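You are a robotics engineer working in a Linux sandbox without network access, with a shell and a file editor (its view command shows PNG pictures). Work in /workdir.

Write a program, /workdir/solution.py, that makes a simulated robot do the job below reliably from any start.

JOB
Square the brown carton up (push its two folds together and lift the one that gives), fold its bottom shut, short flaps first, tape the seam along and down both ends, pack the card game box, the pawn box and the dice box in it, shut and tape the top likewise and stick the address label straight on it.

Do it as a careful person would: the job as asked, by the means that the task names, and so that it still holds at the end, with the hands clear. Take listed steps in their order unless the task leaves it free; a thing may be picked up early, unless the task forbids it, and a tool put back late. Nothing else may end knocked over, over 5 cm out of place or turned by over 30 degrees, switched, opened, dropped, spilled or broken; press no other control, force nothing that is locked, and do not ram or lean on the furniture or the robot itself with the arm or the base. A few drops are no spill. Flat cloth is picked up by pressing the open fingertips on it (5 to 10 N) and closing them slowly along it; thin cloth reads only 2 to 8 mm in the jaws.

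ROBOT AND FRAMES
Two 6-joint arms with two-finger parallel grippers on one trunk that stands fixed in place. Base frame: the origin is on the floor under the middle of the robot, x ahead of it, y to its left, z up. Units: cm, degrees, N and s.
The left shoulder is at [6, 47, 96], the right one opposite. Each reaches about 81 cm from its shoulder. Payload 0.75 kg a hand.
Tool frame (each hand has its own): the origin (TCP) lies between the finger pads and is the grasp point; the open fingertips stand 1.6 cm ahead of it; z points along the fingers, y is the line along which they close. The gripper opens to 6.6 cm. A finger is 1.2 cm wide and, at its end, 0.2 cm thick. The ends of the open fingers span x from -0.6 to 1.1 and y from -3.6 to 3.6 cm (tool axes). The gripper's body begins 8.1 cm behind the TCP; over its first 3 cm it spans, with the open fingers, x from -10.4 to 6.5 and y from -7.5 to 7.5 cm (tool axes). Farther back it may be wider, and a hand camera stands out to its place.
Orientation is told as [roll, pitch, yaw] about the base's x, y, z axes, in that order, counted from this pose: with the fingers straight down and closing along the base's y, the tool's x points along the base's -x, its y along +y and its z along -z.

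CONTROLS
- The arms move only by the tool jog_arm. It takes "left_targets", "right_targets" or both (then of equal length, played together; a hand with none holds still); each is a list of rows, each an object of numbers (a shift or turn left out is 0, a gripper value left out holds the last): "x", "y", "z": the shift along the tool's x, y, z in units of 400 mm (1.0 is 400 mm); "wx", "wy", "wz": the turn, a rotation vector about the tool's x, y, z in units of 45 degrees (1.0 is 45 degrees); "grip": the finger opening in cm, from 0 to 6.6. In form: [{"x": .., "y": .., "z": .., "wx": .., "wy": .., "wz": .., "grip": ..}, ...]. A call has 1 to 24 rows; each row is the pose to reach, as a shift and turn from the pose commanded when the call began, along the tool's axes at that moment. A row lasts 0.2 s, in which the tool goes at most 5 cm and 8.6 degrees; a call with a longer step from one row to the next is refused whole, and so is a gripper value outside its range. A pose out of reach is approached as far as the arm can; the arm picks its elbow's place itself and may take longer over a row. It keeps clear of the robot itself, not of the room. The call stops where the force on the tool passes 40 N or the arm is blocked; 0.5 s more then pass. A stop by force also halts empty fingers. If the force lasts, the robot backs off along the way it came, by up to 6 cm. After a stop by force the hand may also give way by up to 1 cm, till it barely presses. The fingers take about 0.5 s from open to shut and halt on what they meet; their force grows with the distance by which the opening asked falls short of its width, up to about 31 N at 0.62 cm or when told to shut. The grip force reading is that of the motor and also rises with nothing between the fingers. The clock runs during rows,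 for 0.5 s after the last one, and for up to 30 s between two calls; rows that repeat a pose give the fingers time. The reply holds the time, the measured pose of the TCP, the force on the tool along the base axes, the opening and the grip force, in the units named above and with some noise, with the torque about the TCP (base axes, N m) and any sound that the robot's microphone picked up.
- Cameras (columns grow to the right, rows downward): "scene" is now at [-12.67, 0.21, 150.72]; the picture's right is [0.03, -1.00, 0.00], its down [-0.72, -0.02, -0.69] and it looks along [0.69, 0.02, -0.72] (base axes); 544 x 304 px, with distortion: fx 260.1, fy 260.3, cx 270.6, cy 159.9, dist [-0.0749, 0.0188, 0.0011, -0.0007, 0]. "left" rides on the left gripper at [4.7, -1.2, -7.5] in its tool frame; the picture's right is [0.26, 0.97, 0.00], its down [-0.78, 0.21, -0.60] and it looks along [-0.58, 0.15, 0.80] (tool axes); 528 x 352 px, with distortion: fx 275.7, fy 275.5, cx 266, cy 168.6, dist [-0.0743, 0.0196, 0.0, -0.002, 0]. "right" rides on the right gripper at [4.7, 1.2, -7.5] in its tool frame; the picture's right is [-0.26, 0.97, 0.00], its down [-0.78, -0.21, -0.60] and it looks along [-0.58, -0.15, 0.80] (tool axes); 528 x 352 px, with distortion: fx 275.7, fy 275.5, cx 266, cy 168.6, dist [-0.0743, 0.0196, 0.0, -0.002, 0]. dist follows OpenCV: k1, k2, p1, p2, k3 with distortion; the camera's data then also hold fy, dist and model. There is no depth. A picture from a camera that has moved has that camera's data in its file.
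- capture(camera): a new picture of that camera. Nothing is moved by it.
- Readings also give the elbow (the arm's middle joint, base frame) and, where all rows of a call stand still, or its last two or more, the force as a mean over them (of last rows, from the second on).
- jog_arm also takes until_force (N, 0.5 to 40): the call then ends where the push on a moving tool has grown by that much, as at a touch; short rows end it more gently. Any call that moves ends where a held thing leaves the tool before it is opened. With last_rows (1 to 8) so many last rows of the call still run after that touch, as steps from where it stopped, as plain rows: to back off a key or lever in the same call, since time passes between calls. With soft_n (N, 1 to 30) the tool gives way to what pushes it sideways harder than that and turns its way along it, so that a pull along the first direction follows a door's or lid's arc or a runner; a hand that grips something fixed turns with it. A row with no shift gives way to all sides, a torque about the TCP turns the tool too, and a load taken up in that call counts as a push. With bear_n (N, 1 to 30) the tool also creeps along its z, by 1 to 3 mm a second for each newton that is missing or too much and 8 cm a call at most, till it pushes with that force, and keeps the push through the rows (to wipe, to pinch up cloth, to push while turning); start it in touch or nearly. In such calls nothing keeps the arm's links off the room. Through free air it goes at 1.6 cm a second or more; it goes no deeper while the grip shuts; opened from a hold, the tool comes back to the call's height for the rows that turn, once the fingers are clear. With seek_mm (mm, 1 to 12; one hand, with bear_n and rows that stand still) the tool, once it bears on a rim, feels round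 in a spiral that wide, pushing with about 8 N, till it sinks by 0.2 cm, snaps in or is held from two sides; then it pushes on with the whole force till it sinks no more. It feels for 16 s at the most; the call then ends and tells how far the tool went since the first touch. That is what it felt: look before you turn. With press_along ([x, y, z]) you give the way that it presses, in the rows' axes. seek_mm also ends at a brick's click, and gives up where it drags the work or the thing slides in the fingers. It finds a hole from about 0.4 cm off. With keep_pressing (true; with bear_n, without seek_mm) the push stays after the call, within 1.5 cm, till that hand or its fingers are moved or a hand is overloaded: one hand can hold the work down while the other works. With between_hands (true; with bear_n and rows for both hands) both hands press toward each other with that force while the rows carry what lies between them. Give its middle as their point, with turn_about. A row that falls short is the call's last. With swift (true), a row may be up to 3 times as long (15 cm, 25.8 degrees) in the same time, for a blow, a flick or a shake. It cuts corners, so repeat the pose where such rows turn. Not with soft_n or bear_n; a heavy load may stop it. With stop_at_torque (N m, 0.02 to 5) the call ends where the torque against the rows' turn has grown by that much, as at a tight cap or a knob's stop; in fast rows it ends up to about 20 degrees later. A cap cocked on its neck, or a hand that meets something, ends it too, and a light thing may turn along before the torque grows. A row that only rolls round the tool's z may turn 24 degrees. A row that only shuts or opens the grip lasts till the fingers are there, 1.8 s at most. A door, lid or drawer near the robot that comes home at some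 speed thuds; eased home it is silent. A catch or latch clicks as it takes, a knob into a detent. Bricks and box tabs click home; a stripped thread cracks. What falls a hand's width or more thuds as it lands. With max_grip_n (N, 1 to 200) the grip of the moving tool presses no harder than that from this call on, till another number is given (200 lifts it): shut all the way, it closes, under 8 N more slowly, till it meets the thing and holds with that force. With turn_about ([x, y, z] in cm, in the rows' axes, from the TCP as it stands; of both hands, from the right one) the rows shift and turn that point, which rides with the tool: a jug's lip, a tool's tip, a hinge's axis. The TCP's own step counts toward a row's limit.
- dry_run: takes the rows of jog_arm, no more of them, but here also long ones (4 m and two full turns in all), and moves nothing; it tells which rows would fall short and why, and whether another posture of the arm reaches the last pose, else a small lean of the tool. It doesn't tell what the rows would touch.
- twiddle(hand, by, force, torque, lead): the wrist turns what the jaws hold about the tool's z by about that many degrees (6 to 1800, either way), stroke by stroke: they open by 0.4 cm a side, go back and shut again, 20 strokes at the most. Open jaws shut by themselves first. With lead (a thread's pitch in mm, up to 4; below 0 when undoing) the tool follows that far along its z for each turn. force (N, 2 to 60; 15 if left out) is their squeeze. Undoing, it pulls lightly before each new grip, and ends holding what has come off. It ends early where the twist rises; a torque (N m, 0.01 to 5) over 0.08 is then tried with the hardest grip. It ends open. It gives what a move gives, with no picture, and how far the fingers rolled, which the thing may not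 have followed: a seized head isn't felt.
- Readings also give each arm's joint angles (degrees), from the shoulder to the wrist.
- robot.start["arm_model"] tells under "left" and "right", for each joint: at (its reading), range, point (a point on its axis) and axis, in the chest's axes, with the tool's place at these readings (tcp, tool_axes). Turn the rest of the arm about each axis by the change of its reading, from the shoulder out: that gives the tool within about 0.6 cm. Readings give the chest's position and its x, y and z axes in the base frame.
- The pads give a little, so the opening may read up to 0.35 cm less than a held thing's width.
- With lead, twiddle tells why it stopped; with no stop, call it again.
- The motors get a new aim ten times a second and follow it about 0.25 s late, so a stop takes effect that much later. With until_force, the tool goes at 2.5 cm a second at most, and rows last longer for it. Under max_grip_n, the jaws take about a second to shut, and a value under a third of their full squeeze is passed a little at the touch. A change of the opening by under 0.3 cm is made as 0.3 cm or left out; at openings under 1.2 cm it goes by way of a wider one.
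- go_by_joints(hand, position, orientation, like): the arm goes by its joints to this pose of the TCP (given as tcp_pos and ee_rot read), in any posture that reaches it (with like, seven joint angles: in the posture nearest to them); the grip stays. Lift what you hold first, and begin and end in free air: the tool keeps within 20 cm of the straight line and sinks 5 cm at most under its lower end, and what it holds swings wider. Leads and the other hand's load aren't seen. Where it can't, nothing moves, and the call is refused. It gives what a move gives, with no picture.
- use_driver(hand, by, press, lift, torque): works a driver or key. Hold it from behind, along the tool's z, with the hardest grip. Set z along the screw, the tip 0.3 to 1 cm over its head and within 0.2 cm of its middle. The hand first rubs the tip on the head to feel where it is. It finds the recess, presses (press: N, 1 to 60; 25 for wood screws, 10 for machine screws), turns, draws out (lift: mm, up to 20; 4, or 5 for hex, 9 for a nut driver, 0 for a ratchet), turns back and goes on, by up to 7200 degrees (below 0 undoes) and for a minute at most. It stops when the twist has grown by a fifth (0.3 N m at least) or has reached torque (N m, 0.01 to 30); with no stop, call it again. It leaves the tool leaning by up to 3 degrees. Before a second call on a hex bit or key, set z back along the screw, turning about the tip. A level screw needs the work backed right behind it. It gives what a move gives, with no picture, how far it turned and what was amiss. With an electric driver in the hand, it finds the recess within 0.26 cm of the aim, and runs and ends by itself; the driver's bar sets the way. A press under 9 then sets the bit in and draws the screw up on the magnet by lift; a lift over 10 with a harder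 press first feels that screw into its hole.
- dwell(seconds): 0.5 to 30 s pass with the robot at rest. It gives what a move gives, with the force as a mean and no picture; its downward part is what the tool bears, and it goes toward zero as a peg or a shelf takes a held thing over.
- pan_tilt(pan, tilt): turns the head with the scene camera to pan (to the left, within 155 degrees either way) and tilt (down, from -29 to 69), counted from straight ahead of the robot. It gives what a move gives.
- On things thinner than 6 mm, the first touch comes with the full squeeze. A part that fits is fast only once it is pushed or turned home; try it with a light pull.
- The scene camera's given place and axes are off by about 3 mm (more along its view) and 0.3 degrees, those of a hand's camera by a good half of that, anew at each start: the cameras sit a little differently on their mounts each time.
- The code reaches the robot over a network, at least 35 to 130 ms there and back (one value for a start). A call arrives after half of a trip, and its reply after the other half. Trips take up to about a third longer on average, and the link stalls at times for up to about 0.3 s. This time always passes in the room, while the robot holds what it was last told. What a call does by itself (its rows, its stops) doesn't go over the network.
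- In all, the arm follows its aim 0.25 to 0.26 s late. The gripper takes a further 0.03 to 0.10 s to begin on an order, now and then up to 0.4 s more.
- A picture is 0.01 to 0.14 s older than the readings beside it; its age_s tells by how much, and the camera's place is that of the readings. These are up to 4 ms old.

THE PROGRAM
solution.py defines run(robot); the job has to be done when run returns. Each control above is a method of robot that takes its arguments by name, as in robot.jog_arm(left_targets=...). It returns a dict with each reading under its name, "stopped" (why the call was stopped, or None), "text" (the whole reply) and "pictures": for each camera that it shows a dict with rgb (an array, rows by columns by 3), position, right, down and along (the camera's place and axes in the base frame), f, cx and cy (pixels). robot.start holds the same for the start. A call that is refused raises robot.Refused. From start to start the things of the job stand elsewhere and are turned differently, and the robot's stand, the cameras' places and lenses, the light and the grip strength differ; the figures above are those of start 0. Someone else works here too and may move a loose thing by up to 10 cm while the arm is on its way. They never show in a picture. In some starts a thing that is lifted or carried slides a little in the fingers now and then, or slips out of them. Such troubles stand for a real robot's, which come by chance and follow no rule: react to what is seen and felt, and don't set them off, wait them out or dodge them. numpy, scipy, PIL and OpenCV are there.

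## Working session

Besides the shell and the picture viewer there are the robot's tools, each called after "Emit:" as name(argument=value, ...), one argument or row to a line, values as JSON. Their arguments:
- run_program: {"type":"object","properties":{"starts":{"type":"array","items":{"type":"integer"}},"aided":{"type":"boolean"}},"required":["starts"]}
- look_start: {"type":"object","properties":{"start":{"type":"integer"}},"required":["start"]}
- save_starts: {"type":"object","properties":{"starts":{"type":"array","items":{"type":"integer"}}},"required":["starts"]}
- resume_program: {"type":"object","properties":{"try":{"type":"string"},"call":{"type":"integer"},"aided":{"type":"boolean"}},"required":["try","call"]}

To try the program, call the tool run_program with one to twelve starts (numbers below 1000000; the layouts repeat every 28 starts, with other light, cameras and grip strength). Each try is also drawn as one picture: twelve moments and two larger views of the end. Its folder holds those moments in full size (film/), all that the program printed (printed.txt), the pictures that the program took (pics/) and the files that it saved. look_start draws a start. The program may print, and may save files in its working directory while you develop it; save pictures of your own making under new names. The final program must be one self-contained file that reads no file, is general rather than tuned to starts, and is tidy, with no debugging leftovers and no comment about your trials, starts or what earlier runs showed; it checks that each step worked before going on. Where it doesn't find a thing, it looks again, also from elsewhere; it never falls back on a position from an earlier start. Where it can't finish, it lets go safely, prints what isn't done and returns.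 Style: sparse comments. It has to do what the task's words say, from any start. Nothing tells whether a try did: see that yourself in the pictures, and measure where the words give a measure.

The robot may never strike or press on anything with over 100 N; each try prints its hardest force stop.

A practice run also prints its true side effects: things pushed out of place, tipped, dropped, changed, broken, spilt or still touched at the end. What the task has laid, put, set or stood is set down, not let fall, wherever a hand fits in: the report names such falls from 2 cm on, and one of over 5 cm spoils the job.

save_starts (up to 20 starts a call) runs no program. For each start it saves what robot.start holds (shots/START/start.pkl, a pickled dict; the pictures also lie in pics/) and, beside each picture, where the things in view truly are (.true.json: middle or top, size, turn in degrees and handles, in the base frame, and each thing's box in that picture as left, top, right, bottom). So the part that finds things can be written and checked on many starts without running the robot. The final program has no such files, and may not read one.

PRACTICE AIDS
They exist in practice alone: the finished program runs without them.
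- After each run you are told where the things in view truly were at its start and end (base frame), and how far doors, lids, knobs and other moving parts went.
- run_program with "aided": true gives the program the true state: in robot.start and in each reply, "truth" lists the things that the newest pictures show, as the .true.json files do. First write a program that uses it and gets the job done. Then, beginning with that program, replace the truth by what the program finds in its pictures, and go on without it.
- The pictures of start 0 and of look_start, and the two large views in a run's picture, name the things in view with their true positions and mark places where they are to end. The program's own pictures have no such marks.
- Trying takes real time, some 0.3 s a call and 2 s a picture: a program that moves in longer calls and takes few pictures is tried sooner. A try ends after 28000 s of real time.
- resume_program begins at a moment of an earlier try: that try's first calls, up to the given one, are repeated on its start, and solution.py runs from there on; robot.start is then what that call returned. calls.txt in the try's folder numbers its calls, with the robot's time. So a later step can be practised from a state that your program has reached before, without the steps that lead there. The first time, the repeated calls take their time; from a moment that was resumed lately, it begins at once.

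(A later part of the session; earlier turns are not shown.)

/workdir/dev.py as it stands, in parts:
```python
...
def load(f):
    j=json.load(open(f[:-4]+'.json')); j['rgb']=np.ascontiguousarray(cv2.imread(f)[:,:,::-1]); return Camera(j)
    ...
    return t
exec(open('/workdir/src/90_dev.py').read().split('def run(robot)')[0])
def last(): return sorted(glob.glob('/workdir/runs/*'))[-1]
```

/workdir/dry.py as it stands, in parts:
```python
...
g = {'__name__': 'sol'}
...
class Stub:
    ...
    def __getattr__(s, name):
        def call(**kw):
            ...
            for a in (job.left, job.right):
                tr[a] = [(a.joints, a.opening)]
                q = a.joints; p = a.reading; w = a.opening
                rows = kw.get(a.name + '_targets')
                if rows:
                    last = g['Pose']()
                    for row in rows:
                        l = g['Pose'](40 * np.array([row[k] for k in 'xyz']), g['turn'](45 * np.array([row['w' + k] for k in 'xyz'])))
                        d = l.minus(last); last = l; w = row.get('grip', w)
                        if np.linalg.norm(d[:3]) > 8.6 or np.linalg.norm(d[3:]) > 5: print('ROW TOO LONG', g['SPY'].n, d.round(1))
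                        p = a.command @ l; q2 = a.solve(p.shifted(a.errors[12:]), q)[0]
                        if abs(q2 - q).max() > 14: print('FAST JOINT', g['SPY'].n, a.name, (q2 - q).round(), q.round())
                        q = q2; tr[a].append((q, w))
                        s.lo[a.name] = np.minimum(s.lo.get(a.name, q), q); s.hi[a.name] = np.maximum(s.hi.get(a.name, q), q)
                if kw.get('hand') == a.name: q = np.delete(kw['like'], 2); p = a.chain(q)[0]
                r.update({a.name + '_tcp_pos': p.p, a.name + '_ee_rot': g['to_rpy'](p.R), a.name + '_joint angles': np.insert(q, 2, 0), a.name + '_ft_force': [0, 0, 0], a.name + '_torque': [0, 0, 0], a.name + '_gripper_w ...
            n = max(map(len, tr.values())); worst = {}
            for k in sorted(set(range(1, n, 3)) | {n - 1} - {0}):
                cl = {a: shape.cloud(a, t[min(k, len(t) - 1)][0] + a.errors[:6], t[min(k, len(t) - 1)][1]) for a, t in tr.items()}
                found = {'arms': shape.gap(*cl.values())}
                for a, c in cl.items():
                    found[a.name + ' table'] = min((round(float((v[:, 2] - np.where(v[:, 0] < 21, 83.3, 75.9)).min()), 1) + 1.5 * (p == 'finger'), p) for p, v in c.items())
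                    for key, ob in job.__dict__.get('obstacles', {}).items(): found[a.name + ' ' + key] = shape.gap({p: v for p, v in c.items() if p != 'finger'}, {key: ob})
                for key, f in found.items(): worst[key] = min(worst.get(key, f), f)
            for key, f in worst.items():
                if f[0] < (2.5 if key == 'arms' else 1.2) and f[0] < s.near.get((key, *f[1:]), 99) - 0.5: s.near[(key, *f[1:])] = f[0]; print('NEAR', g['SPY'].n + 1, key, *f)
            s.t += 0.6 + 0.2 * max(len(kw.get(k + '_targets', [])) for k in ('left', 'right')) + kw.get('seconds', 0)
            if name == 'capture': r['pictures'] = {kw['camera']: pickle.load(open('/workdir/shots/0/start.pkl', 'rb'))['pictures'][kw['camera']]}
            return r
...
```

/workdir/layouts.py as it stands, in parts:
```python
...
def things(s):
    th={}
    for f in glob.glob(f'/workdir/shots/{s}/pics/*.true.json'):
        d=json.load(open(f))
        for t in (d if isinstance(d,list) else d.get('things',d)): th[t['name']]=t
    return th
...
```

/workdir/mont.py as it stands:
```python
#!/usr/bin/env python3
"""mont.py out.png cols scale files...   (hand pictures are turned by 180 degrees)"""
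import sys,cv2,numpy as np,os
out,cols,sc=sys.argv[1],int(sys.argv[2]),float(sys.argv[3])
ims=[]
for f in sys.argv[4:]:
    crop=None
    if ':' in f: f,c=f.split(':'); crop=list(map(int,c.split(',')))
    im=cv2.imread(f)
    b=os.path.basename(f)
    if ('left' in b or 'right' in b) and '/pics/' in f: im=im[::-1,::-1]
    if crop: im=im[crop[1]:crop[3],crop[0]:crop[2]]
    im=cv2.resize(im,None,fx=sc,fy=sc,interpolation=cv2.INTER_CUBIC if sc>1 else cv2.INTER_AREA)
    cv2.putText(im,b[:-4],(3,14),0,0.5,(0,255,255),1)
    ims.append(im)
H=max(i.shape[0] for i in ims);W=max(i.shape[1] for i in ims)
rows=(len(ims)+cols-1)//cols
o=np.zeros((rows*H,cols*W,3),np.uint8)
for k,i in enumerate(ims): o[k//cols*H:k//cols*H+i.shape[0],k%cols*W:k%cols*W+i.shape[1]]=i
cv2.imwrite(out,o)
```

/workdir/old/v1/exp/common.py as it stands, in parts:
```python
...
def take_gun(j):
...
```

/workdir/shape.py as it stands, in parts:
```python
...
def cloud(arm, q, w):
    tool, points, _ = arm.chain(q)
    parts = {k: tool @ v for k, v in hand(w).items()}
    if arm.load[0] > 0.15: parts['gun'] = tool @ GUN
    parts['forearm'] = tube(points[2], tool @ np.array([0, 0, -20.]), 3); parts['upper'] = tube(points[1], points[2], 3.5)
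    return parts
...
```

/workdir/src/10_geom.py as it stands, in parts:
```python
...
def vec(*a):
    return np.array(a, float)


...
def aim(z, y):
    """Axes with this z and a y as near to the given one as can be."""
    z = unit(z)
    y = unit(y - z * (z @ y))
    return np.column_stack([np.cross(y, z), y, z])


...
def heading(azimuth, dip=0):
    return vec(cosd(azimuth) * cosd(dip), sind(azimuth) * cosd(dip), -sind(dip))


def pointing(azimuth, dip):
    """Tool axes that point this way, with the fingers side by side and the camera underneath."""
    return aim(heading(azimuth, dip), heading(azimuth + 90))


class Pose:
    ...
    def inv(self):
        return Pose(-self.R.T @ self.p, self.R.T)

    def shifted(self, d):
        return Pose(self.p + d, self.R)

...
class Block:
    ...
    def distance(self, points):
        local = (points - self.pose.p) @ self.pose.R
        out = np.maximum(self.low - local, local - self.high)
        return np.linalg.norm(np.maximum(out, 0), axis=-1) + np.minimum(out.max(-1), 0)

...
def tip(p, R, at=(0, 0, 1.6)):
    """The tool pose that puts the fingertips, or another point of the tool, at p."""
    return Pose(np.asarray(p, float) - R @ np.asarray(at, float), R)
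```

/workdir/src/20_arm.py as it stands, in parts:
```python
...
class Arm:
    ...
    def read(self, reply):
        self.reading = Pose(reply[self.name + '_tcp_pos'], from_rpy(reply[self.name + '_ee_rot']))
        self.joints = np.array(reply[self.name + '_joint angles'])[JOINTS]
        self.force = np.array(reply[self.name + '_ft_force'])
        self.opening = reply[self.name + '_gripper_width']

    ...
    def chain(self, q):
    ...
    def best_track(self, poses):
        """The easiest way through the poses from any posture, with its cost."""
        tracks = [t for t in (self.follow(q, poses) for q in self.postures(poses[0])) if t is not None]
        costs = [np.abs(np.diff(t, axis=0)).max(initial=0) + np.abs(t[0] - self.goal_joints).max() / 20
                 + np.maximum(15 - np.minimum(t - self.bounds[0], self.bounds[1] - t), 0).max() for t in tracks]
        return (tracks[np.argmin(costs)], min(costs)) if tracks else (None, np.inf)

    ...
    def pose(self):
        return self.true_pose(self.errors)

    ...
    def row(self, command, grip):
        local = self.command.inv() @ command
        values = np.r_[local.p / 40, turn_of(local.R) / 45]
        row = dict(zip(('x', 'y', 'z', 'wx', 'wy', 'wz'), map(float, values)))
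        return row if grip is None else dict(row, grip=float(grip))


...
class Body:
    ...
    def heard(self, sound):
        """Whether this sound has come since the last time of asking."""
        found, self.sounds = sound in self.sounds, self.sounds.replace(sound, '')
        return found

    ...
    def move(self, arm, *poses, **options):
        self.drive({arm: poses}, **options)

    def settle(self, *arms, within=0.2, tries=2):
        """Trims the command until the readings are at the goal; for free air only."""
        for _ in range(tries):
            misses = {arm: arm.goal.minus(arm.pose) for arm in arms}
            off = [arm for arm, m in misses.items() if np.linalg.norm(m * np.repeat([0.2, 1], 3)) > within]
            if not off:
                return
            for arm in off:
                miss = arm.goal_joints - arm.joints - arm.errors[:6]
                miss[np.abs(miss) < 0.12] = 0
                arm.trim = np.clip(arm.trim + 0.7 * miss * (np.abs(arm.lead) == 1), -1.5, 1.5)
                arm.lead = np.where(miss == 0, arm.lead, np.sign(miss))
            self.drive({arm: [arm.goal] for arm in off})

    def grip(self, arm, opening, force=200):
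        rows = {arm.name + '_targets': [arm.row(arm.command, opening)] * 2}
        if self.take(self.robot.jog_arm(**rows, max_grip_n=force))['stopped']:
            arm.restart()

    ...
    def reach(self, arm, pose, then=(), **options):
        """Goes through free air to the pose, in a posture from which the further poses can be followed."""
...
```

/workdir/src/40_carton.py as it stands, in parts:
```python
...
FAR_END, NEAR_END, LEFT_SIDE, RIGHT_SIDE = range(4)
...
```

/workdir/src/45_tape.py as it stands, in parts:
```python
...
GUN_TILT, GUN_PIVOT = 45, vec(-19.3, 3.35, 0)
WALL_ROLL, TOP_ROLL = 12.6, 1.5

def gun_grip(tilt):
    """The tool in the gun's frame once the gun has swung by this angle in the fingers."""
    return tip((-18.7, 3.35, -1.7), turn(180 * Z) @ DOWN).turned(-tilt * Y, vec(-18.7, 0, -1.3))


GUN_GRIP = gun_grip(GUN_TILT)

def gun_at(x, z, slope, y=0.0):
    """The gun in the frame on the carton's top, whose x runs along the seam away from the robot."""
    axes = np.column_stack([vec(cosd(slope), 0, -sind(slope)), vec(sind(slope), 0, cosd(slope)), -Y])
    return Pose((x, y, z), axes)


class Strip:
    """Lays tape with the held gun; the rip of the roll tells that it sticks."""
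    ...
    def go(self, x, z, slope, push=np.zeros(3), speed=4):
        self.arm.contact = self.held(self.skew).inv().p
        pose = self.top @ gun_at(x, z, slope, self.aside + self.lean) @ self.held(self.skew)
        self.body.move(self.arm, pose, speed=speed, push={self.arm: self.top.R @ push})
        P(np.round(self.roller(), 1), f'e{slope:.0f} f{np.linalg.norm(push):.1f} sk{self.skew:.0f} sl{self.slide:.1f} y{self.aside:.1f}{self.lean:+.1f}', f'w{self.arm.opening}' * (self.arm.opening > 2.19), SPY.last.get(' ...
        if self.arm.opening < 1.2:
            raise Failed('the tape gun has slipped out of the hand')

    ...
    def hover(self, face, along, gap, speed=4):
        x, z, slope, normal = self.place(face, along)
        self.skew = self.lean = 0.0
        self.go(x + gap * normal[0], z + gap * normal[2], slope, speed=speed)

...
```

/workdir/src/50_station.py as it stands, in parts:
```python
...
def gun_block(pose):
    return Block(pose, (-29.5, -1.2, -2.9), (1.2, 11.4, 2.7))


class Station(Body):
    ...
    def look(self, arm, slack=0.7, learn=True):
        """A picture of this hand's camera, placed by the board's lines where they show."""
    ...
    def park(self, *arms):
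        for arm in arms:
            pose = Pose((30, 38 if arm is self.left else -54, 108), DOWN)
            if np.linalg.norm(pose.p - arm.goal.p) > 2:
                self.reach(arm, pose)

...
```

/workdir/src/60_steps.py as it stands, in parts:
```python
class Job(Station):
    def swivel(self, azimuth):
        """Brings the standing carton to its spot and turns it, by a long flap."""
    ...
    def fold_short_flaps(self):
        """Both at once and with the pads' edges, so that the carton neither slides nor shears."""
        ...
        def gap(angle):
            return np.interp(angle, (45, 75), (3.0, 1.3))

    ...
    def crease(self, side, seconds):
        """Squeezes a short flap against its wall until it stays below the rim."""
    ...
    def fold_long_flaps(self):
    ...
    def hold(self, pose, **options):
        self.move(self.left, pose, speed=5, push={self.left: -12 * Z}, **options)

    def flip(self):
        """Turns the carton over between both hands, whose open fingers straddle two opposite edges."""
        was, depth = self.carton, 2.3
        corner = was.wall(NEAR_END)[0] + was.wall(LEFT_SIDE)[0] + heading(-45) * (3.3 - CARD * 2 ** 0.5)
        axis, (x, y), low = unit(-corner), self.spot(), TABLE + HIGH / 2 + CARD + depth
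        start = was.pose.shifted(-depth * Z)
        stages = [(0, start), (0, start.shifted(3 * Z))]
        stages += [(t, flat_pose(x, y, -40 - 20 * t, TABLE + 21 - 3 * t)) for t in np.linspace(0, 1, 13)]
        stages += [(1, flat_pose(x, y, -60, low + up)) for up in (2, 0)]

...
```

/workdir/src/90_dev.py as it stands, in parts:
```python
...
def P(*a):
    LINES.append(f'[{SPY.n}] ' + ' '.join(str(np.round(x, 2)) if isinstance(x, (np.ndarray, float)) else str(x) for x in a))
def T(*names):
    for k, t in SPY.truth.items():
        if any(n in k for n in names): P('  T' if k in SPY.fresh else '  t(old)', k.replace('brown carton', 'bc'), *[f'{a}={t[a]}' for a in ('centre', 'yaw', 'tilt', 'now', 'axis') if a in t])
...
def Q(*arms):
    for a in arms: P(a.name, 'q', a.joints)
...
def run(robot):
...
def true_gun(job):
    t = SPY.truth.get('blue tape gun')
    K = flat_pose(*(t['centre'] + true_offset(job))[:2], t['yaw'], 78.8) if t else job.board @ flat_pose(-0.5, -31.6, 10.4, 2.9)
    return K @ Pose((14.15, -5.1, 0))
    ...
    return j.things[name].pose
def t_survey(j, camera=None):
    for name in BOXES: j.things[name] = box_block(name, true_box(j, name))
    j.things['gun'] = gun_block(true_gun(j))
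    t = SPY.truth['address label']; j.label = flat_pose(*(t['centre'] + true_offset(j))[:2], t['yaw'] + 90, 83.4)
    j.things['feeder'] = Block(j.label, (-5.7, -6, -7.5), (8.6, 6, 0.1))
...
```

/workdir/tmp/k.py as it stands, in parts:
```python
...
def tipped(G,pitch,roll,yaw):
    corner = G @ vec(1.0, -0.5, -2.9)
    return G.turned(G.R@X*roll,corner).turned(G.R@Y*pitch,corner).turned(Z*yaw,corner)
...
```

```bash
cd /workdir && ./lg | cut -c1-170 | tail -70
```

```text
runs/059_start0
[223]   C [ 42.2 -15.1  89. ] yaw -22.4 th 92.4 [94. 95. 90. 90.]
[231]   C [ 42.6 -17.1  99.1] yaw -35.8 th 92.4 [94. 95. 90. 90.]
[231] 6.59 6.59
[233]   C [ 40.3 -17.4  94.8] yaw -84.5 z [-0.99 -0.11 -0.02] th 92.4 [94. 95. 90. 90.]
[233] 6.59 6.59
[236]   C [ 43.4 -16.9  82.8] yaw 46.7 z [-0.06  0.04  1.  ] th 87.6 [ 0. -0. -0.  1.]
[236] 6.59 6.59
[246]   C [ 43.2 -16.9  81.2] yaw -132.0 th 87.6 [-0.  0.  1. -0.]
[255]   C [ 43.  -17.3  81.2] yaw -60.4 th 87.6 [-0.  0.  1.  0.]
[255] card game box relay [40.   6.  75.9] 25.0 [ 0.  0. -0.]
[261] l tip [38.1  9.4 76.1] miss [-0.  -0.   0.2 -0.3 -0.  -0.1] tw -0.02 F [ 0.6 -1.6  1.3] w 6.59
[263] l tip [38.1  9.4 84.2] miss [ 0.1 -0.2  0.1 -0.3 -0.  -0. ] tw -0.04 F [ 0.4  0.2 -4.3] w 5.57
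[265] l tip [39.8  5.9 77.6] miss [ 0.2  0.1  0.3 -0.2 -0.1 -0.1] tw -0.04 F [ 1.6 -1.4  1.1] w 5.57
[266] l tip [39.8  6.  76.1] miss [ 0.2  0.   0.3 -0.2 -0.  -0.1] tw -0.04 F [ 1.1 -0.7  0.7] w 5.57
[278] r tip [40.   6.1 76.2] miss [-0.5  0.1  0.  -0.1  0.  -0.1] tw 0.06 F [0.3 0.7 1.8] w 6.59
[280] r tip [39.9  6.6 84.4] miss [ 0.   0.1  0.4 -0.2  0.5  0.1] tw 0.01 F [ 1.   1.4 -3.8] w 5.57
[288] r tip [ 43.  -17.4  78.7] miss [-0.1  0.3  0.2 -0.1  0.  -0.3] tw 0.03 F [0.2 0.  0.2] w 5.57
[289] r tip [ 42.9 -17.4  77.4] miss [-0.   0.2  0.2 -0.2  0.  -0.2] tw 0.05 F [ 0.  -0.4  2. ] w 5.57
[293]   C [ 43.  -17.3  81.2] yaw -60.4 th 87.6 [-0.  0.  1.  0.]
[293]   T card game box centre=[42.6, -17.5, 78.1] yaw=-151.0 tilt=1
[293] [ 43.02 -17.3   77.1 ] -60.38
[293] pawn box relay [37.   3.  75.9] 25.0 [ 15.5  -14.48 176.03]
[299] l tip [55.6  5.3 77.4] miss [-0.  -0.1  0.3  0.   0.2  0.2] tw -0.04 F [ 1.  -0.7  1.8] w 6.57
[301] l tip [55.7  5.2 85.4] miss [ 0.  -0.2  0.   0.1  0.1  0.2] tw 0.08 F [ 0.5 -0.6 -3.7] w 5.53
[303] l tip [37.1  2.5 78.8] miss [ 0.2 -0.1 -0.  -0.  -0.2  0. ] tw -0.1 F [-0.1 -0.9  0.7] w 5.53
[304] l tip [37.   2.4 77.4] miss [-0.1 -0.1 -0.6 -0.1 -0.2  0.2] tw 0.05 F [ 1.7 -1.9  1.1] w 5.53
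[316] r tip [36.9  2.5 76.1] miss [-0.2  0.2  0.1 -0.2 -0.1 -0.3] tw 0.08 F [-0.1 -0.2  2. ] w 6.57
[318] r tip [37.   2.8 84.4] miss [ 0.4 -0.1  0.  -0.2  0.2  0.1] tw -0.07 F [ 1.3  1.6 -3.2] w 5.1
[326] r tip [ 43.1 -17.7  81.4] miss [ 0.  -0.1  0.2 -0.  -0.2  0.1] tw 0.05 F [-0.4 -0.2  1.8] w 5.1
[327] r tip [ 43.1 -17.7  79.8] miss [ 0.  -0.1  0.2 -0.1 -0.2  0. ] tw 0.06 F [-0.7  0.8  1.7] w 5.1
[331]   C [ 43.  -17.3  81.2] yaw -60.4 th 87.6 [-0.  0.  1.  0.]
[331]   T pawn box centre=[42.7, -17.8, 80.5] yaw=-151.0 tilt=2
[331] [ 43.02 -17.3   79.3 ] -60.38
[331] dice box relay [34.   3.  75.9] 85.0 [ 0.  0. -0.]
[336] l tip [34.2 17.3 76.1] miss [ 0.1  0.1 -0.6 -0.  -0.2 -0.1] tw 0.02 F [ 1.4 -0.3  2. ] w 5.8
[338] l tip [34.2 17.2 84.1] miss [-0.2  0.  -0.5 -0.1 -0.2 -0.1] tw 0.03 F [-0.3  0.2 -3.2] w 3.91
[340] l tip [33.8  2.9 77.5] miss [-0.1 -0.1  0.2 -0.2 -0.1 -0.2] tw -0.02 F [-0.1 -1.4  1.4] w 3.91
[341] l tip [33.8  3.  76. ] miss [-0.1 -0.1  0.1 -0.2 -0.  -0.2] tw -0.02 F [ 0.1 -1.1  1.4] w 3.91
[353] r tip [33.8  2.9 76.3] miss [-0.1  0.1 -0.1 -0.1 -0.2 -0.1] tw -0.01 F [ 0.4 -1.5  2.2] w 5.8
[355] r tip [34.   3.1 84.5] miss [ 0.  -0.3 -0.4  0.1  0.   0.2] tw -0.02 F [ 0.8  1.7 -2.5] w 3.91
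[363] r tip [ 43.  -17.2  84.6] miss [ 0.1 -0.3  0.1 -0.   0.   0.4] tw -0.01 F [0.4 1.  1.9] w 3.91
[364] r tip [ 42.9 -17.3  83. ] miss [ 0.2 -0.3  0.  -0.1 -0.1  0.3] tw -0.01 F [0.9 0.1 1.3] w 3.91
[368]   C [ 43.  -17.3  81.2] yaw -60.4 th 87.6 [-0.  0.  1.  0.]
[368]   T dice box centre=[42.4, -17.2, 82.8] yaw=30.0 tilt=0
[368] [ 43.02 -17.3   82.3 ] 119.62
[368] real time 348.21
```

```bash
cd /workdir; python3 mont.py tmp/m.png 3 1 $(ls runs/059_start0/pics/*scene.png | grep -v /000_ | tail -9)
```

```text
(no output)
```

View /workdir/tmp/m.png

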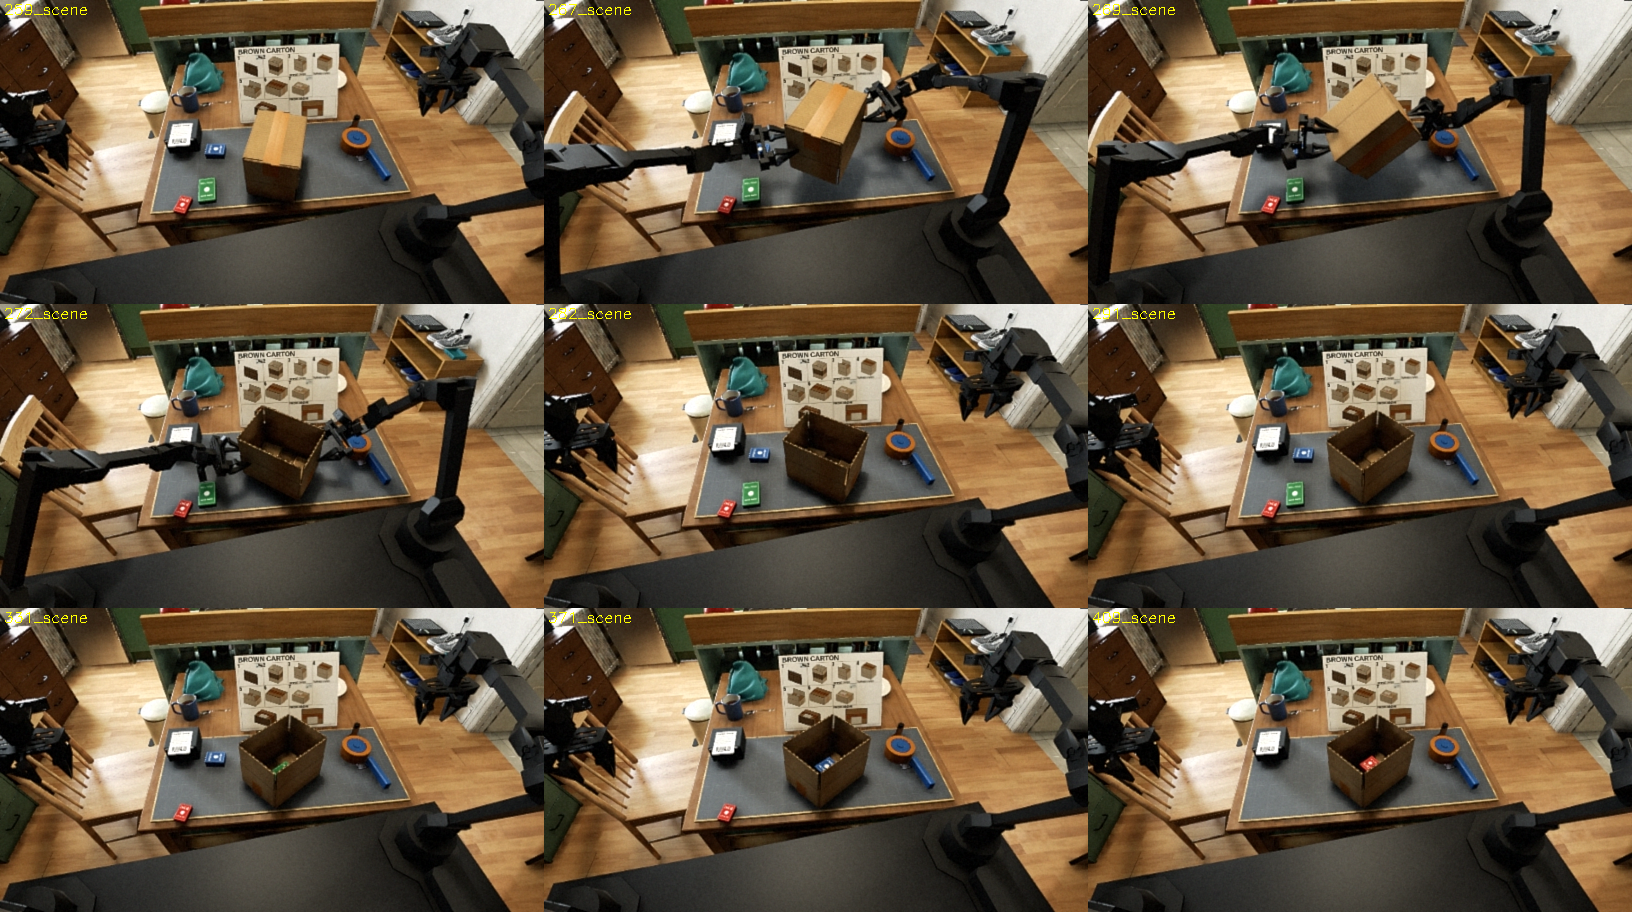

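```bash
cd /workdir && python3 - <<'E'
s=open('src/45_tape.py').read()
s=s.replace('''def gun_at(''','''def tipped(gun, angle):
    """The tool's pose when it has raised the lying gun about its nose by this angle."""
    return gun.turned(gun.R @ Y * angle, gun @ vec(1.0, -0.5, -2.9)) @ gun_grip(angle)


def gun_at(''')
s=s.replace('''WALL_ROLL, TOP''','''GUN_OUTLINE = np.array([(x, y, z) for x, y in ((1, -1), (0, 3), (-7, 10), (-14, 10), (-12, 0.5)) for z in (-2.9, 2.7)]
                       + [(-29.5, 3.35, 0)])
WALL_ROLL, TOP''',1)
open('src/45_tape.py','w').write(s)
s=open('src/20_arm.py').read()
s=s.replace('''    def settle(self''','''    def glide(self, arm, *stops):
        """Moves gently through these joint angles."""
        stops = [arm.goal_joints, *stops]
        track = np.vstack([np.linspace(a, b, int(np.abs(b - a).max() / 24) + 2)[1:] for a, b in zip(stops, stops[1:])])
        self.move(arm, *(arm.chain(q)[0].shifted(arm.errors[12:]) for q in track), spin=41)

    def settle(self''')
open('src/20_arm.py','w').write(s)
s=open('src/60_steps.py').read()
s=s.replace('''    def flip(self):
''','''    def take_gun(self):
        """Grips the handle lightly, lets the gun swing down in the fingers and then holds it fast."""
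        arm = self.right

        def way(gun):
            poses = [tipped(gun, angle) for angle in np.linspace(0, GUN_TILT, 6)]
            return [poses[0].shifted(8 * Z), *poses, poses[-1].shifted(7 * Z)]

        def turned(angle):
            return self.things['gun'].pose.turned(Z * angle, self.things['gun'].pose @ GUN_PIVOT)

        angle = min(range(-12, 13, 3), key=lambda angle: arm.best_track(way(turned(angle)))[1] + angle ** 2 / 8)
        self.reach(arm, way(turned(angle))[0], way(turned(angle))[1:], grip=5.5)
        self.settle(arm)
        self.see_gun(arm)
        self.gun_home = turned(angle)
        poses = way(self.gun_home)
        self.move(arm, poses[1], speed=6)
        self.grip(arm, 0, 12)
        arm.load = (0.2, GUN_GRIP.inv() @ vec(-15, 4.5, 0))
        self.move(arm, *poses[2:-1], speed=6)
        self.grip(arm, 0)
        arm.load, arm.cargo = (0.35, GUN_GRIP.inv() @ vec(-12, 4.5, 0)), GUN_GRIP.inv() @ GUN_OUTLINE
        del self.things['gun']
        self.move(arm, poses[-1], speed=8)
        aside = np.r_[-14, arm.goal_joints[1:]]
        self.way_back = [np.r_[aside[:5], -65], aside, arm.goal_joints]
        self.glide(arm, aside, self.way_back[0])

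    def return_gun(self):
        arm = self.right
        self.glide(arm, *self.way_back)
        self.move(arm, tipped(self.gun_home, GUN_TILT).shifted(0.2 * Z), speed=6)
        arm.load, arm.cargo = (0.2, GUN_GRIP.inv() @ vec(-15, 4.5, 0)), np.zeros((0, 3))
        self.grip(arm, 0, 12)
        self.move(arm, *(tipped(self.gun_home, angle) for angle in np.linspace(GUN_TILT, 0, 6)[1:]), speed=6)
        arm.load, arm.contact = (0.0, np.zeros(3)), Z
        self.grip(arm, 5.5)
        self.things['gun'] = gun_block(self.gun_home)
        self.move(arm, arm.goal.shifted(9 * Z), speed=8)

    def tape(self):
        rim, left, right = self.carton.rim, self.left, self.right

        def make_way():
            beside = rim @ tip((0, 6.2, 0.2), pointing(-55, 36), (0.55, 0, 1.6))
            self.move(left, left.goal.shifted(2 * Z), beside.shifted(2 * Z), grip=4, speed=10)
            self.hold(beside)

        self.take_gun()
        strip = Strip(self, rim)
        self.move(right, rim @ gun_at(16, -3, 90, -14) @ GUN_GRIP, speed=12)
        strip.hover('far', -4.5, 2.4, speed=10)
        stuck = strip.run('far', (-4.5, -2.4, -1.4))
        strip.go(13.8, 2.8, 90)
        strip.hover('top', 8.6, 1.3)
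        stuck += strip.run('top', (8.6, 5.8, 3.0, 0.2, -2.6, -5.4, -8.3, -9.5), make_way)
        strip.go(-13.6, 2.7, 26, speed=8)
        strip.hover('near', -1.0, 1.0)
        stuck += strip.run('near', (-1.0, -3.0, -3.8))
        for z in (4, 8, 12):
            strip.go(-18, z, 50, speed=8)
            if self.heard('snap'):
                break
        self.move(right, rim @ gun_at(-12, 6, 70, -22) @ GUN_GRIP, speed=12)
        self.move(left, left.goal.shifted(4 * Z), speed=8)
        self.return_gun()
        self.see_carton(self.carton)

    def flip(self):
''')
open('src/60_steps.py','w').write(s)
s=open('src/90_dev.py').read()
s=s.replace("def t_survey","""def t_see_gun(j, arm):
    j.look(arm) if SPY.fresh else 0
    j.things['gun'] = gun_block(true_gun(j))
def t_survey""")
open('src/90_dev.py','w').write(s)
s=open('shape.py').read().replace("arm.load[0] > 0.15","arm.load[0] > 0.3"); open('shape.py','w').write(s)
s=open('dry.py').read()
s=s.replace("w = row.get('grip', w)","w = row.get('grip', w) or 2.17")
s=s.replace("""                    for key, ob in job.__dict__.get('obstacles', {}).items(): found[a.name + ' ' + key] = shape.gap({p: v for p, v in c.items() if p != 'finger'}, {key: ob})
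""","""                    for key, ob in job.things.items():
                        if key not in ('table', 'stand') and not (key == 'carton' and set(where) & {'pack', 'crease', 'flip', 'swivel', 'run', 'square_up', 'stand_up', 'fold_short_flaps', 'fold_long_flaps'}): found[a.name + ' ' + key] = min((round(float(ob.distance(v).min()), 1), p) for p, v in c.items() if p != 'finger')
""")
s=s.replace("            n = max(map(len","            where = [f.name for f in __import__('traceback').extract_stack()[3:-2]]\n            n = max(map(len")
s=s.replace("print('NEAR', g['SPY'].n + 1, key, *f)","print('NEAR', g['SPY'].n + 1, key, *f, *where[-5:-2])").replace("abs(q2 - q).max() > 14","abs(q2 - q).max() > 18")
open('dry.py','w').write(s)
E
cat > exp/b.py <<'E'
def experiment(j):
    j.fold_short_flaps()
    for side in (FAR_END, NEAR_END): j.crease(side, 10)
    T(' box')
    j.swivel(-30)
    j.fold_long_flaps()
    j.tape()
    T('gun', ' box')
    L = j.left
    for p in (tip((-14, 0, 6), pointing(0, 60)), tip((-12, 0, 1), aim(heading(0, 30), Z)), tip((-12, 0, 1), aim(heading(0, 30), -Z))):
        try: j.reach(L, j.label @ p, grip=6.6); j.look(L); Q(L)
        except Failed as e: P(e)
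    j.park(L)
E
./mk exp/b.py 059_start0 368
```

```text
NEAR 459 arms 1.0 d405 gun run make_way move
NEAR 467 right carton 0.3 gun tape go move
NEAR 477 right carton -1.1 gun tape go move
NEAR 485 right table -0.7 gun tape return_gun move
ok time 244
right [ -16.  -52.   62.  -87.   23. -118.] [100.  34. 132.  66. 106. 167.]
left [  23.  -20.   42. -118.  -39.  -87.] [ 63.  57. 119.  62.  93.  54.]
```

```bash
cd /workdir && ls && ls exp src runs | head -120 && wc -l src/*
```

```text
Run 057: fingertip ENDS are frictionless on walls (squeeze does not lift). Call 220 = bottom taped, gun back, hands free. Trying V-block corner grip with pad edges.
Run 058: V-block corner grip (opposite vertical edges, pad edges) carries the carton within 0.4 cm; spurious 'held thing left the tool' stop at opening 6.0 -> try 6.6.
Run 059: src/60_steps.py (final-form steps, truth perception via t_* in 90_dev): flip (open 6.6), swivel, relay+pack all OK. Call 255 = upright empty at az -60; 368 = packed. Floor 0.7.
__pycache__
dev.py
dry.py
exp
layouts.py
lg
lib.py
mk
mont.py
old
pics
rect.py
runs
see
shape.py
shots
solution.py
src
start0
t_cal.py
t_fit.py
t_fit2.py
t_grid.py
t_gun.py
tmp
exp:
a.py
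b.py
common.py
id.py
stand.py
tape.py

runs:
002_start1
003_start0
004_start0
005_start0
005_start4
006_start0
007_start0
008_start0
009_start0
010_start0
011_start0
012_start0
013_start0
014_start0
015_start0
016_start0
017_start0
018_start0
019_start0
020_start0
021_start0
022_start0
023_start0
024_start0
025_start0
026_start0
027_start0
028_start0
029_start0
030_start0
031_start0
032_start0
033_start0
034_start0
035_start0
036_start0
037_start0
038_start0
039_start0
040_start0
041_start0
042_start0
043_start0
044_start0
045_start0
046_start0
047_start0
048_start0
049_start0
050_start0
051_start0
052_start0
053_start0
054_start0
055_start0
056_start0
057_start0
058_start0
059_start0

src:
10_geom.py
20_arm.py
30_board.py
40_carton.py
45_tape.py
50_station.py
60_steps.py
90_dev.py
  199 src/10_geom.py
  359 src/20_arm.py
   95 src/30_board.py
   47 src/40_carton.py
  123 src/45_tape.py
   73 src/50_station.py
  286 src/60_steps.py
  139 src/90_dev.py
 1321 total
```

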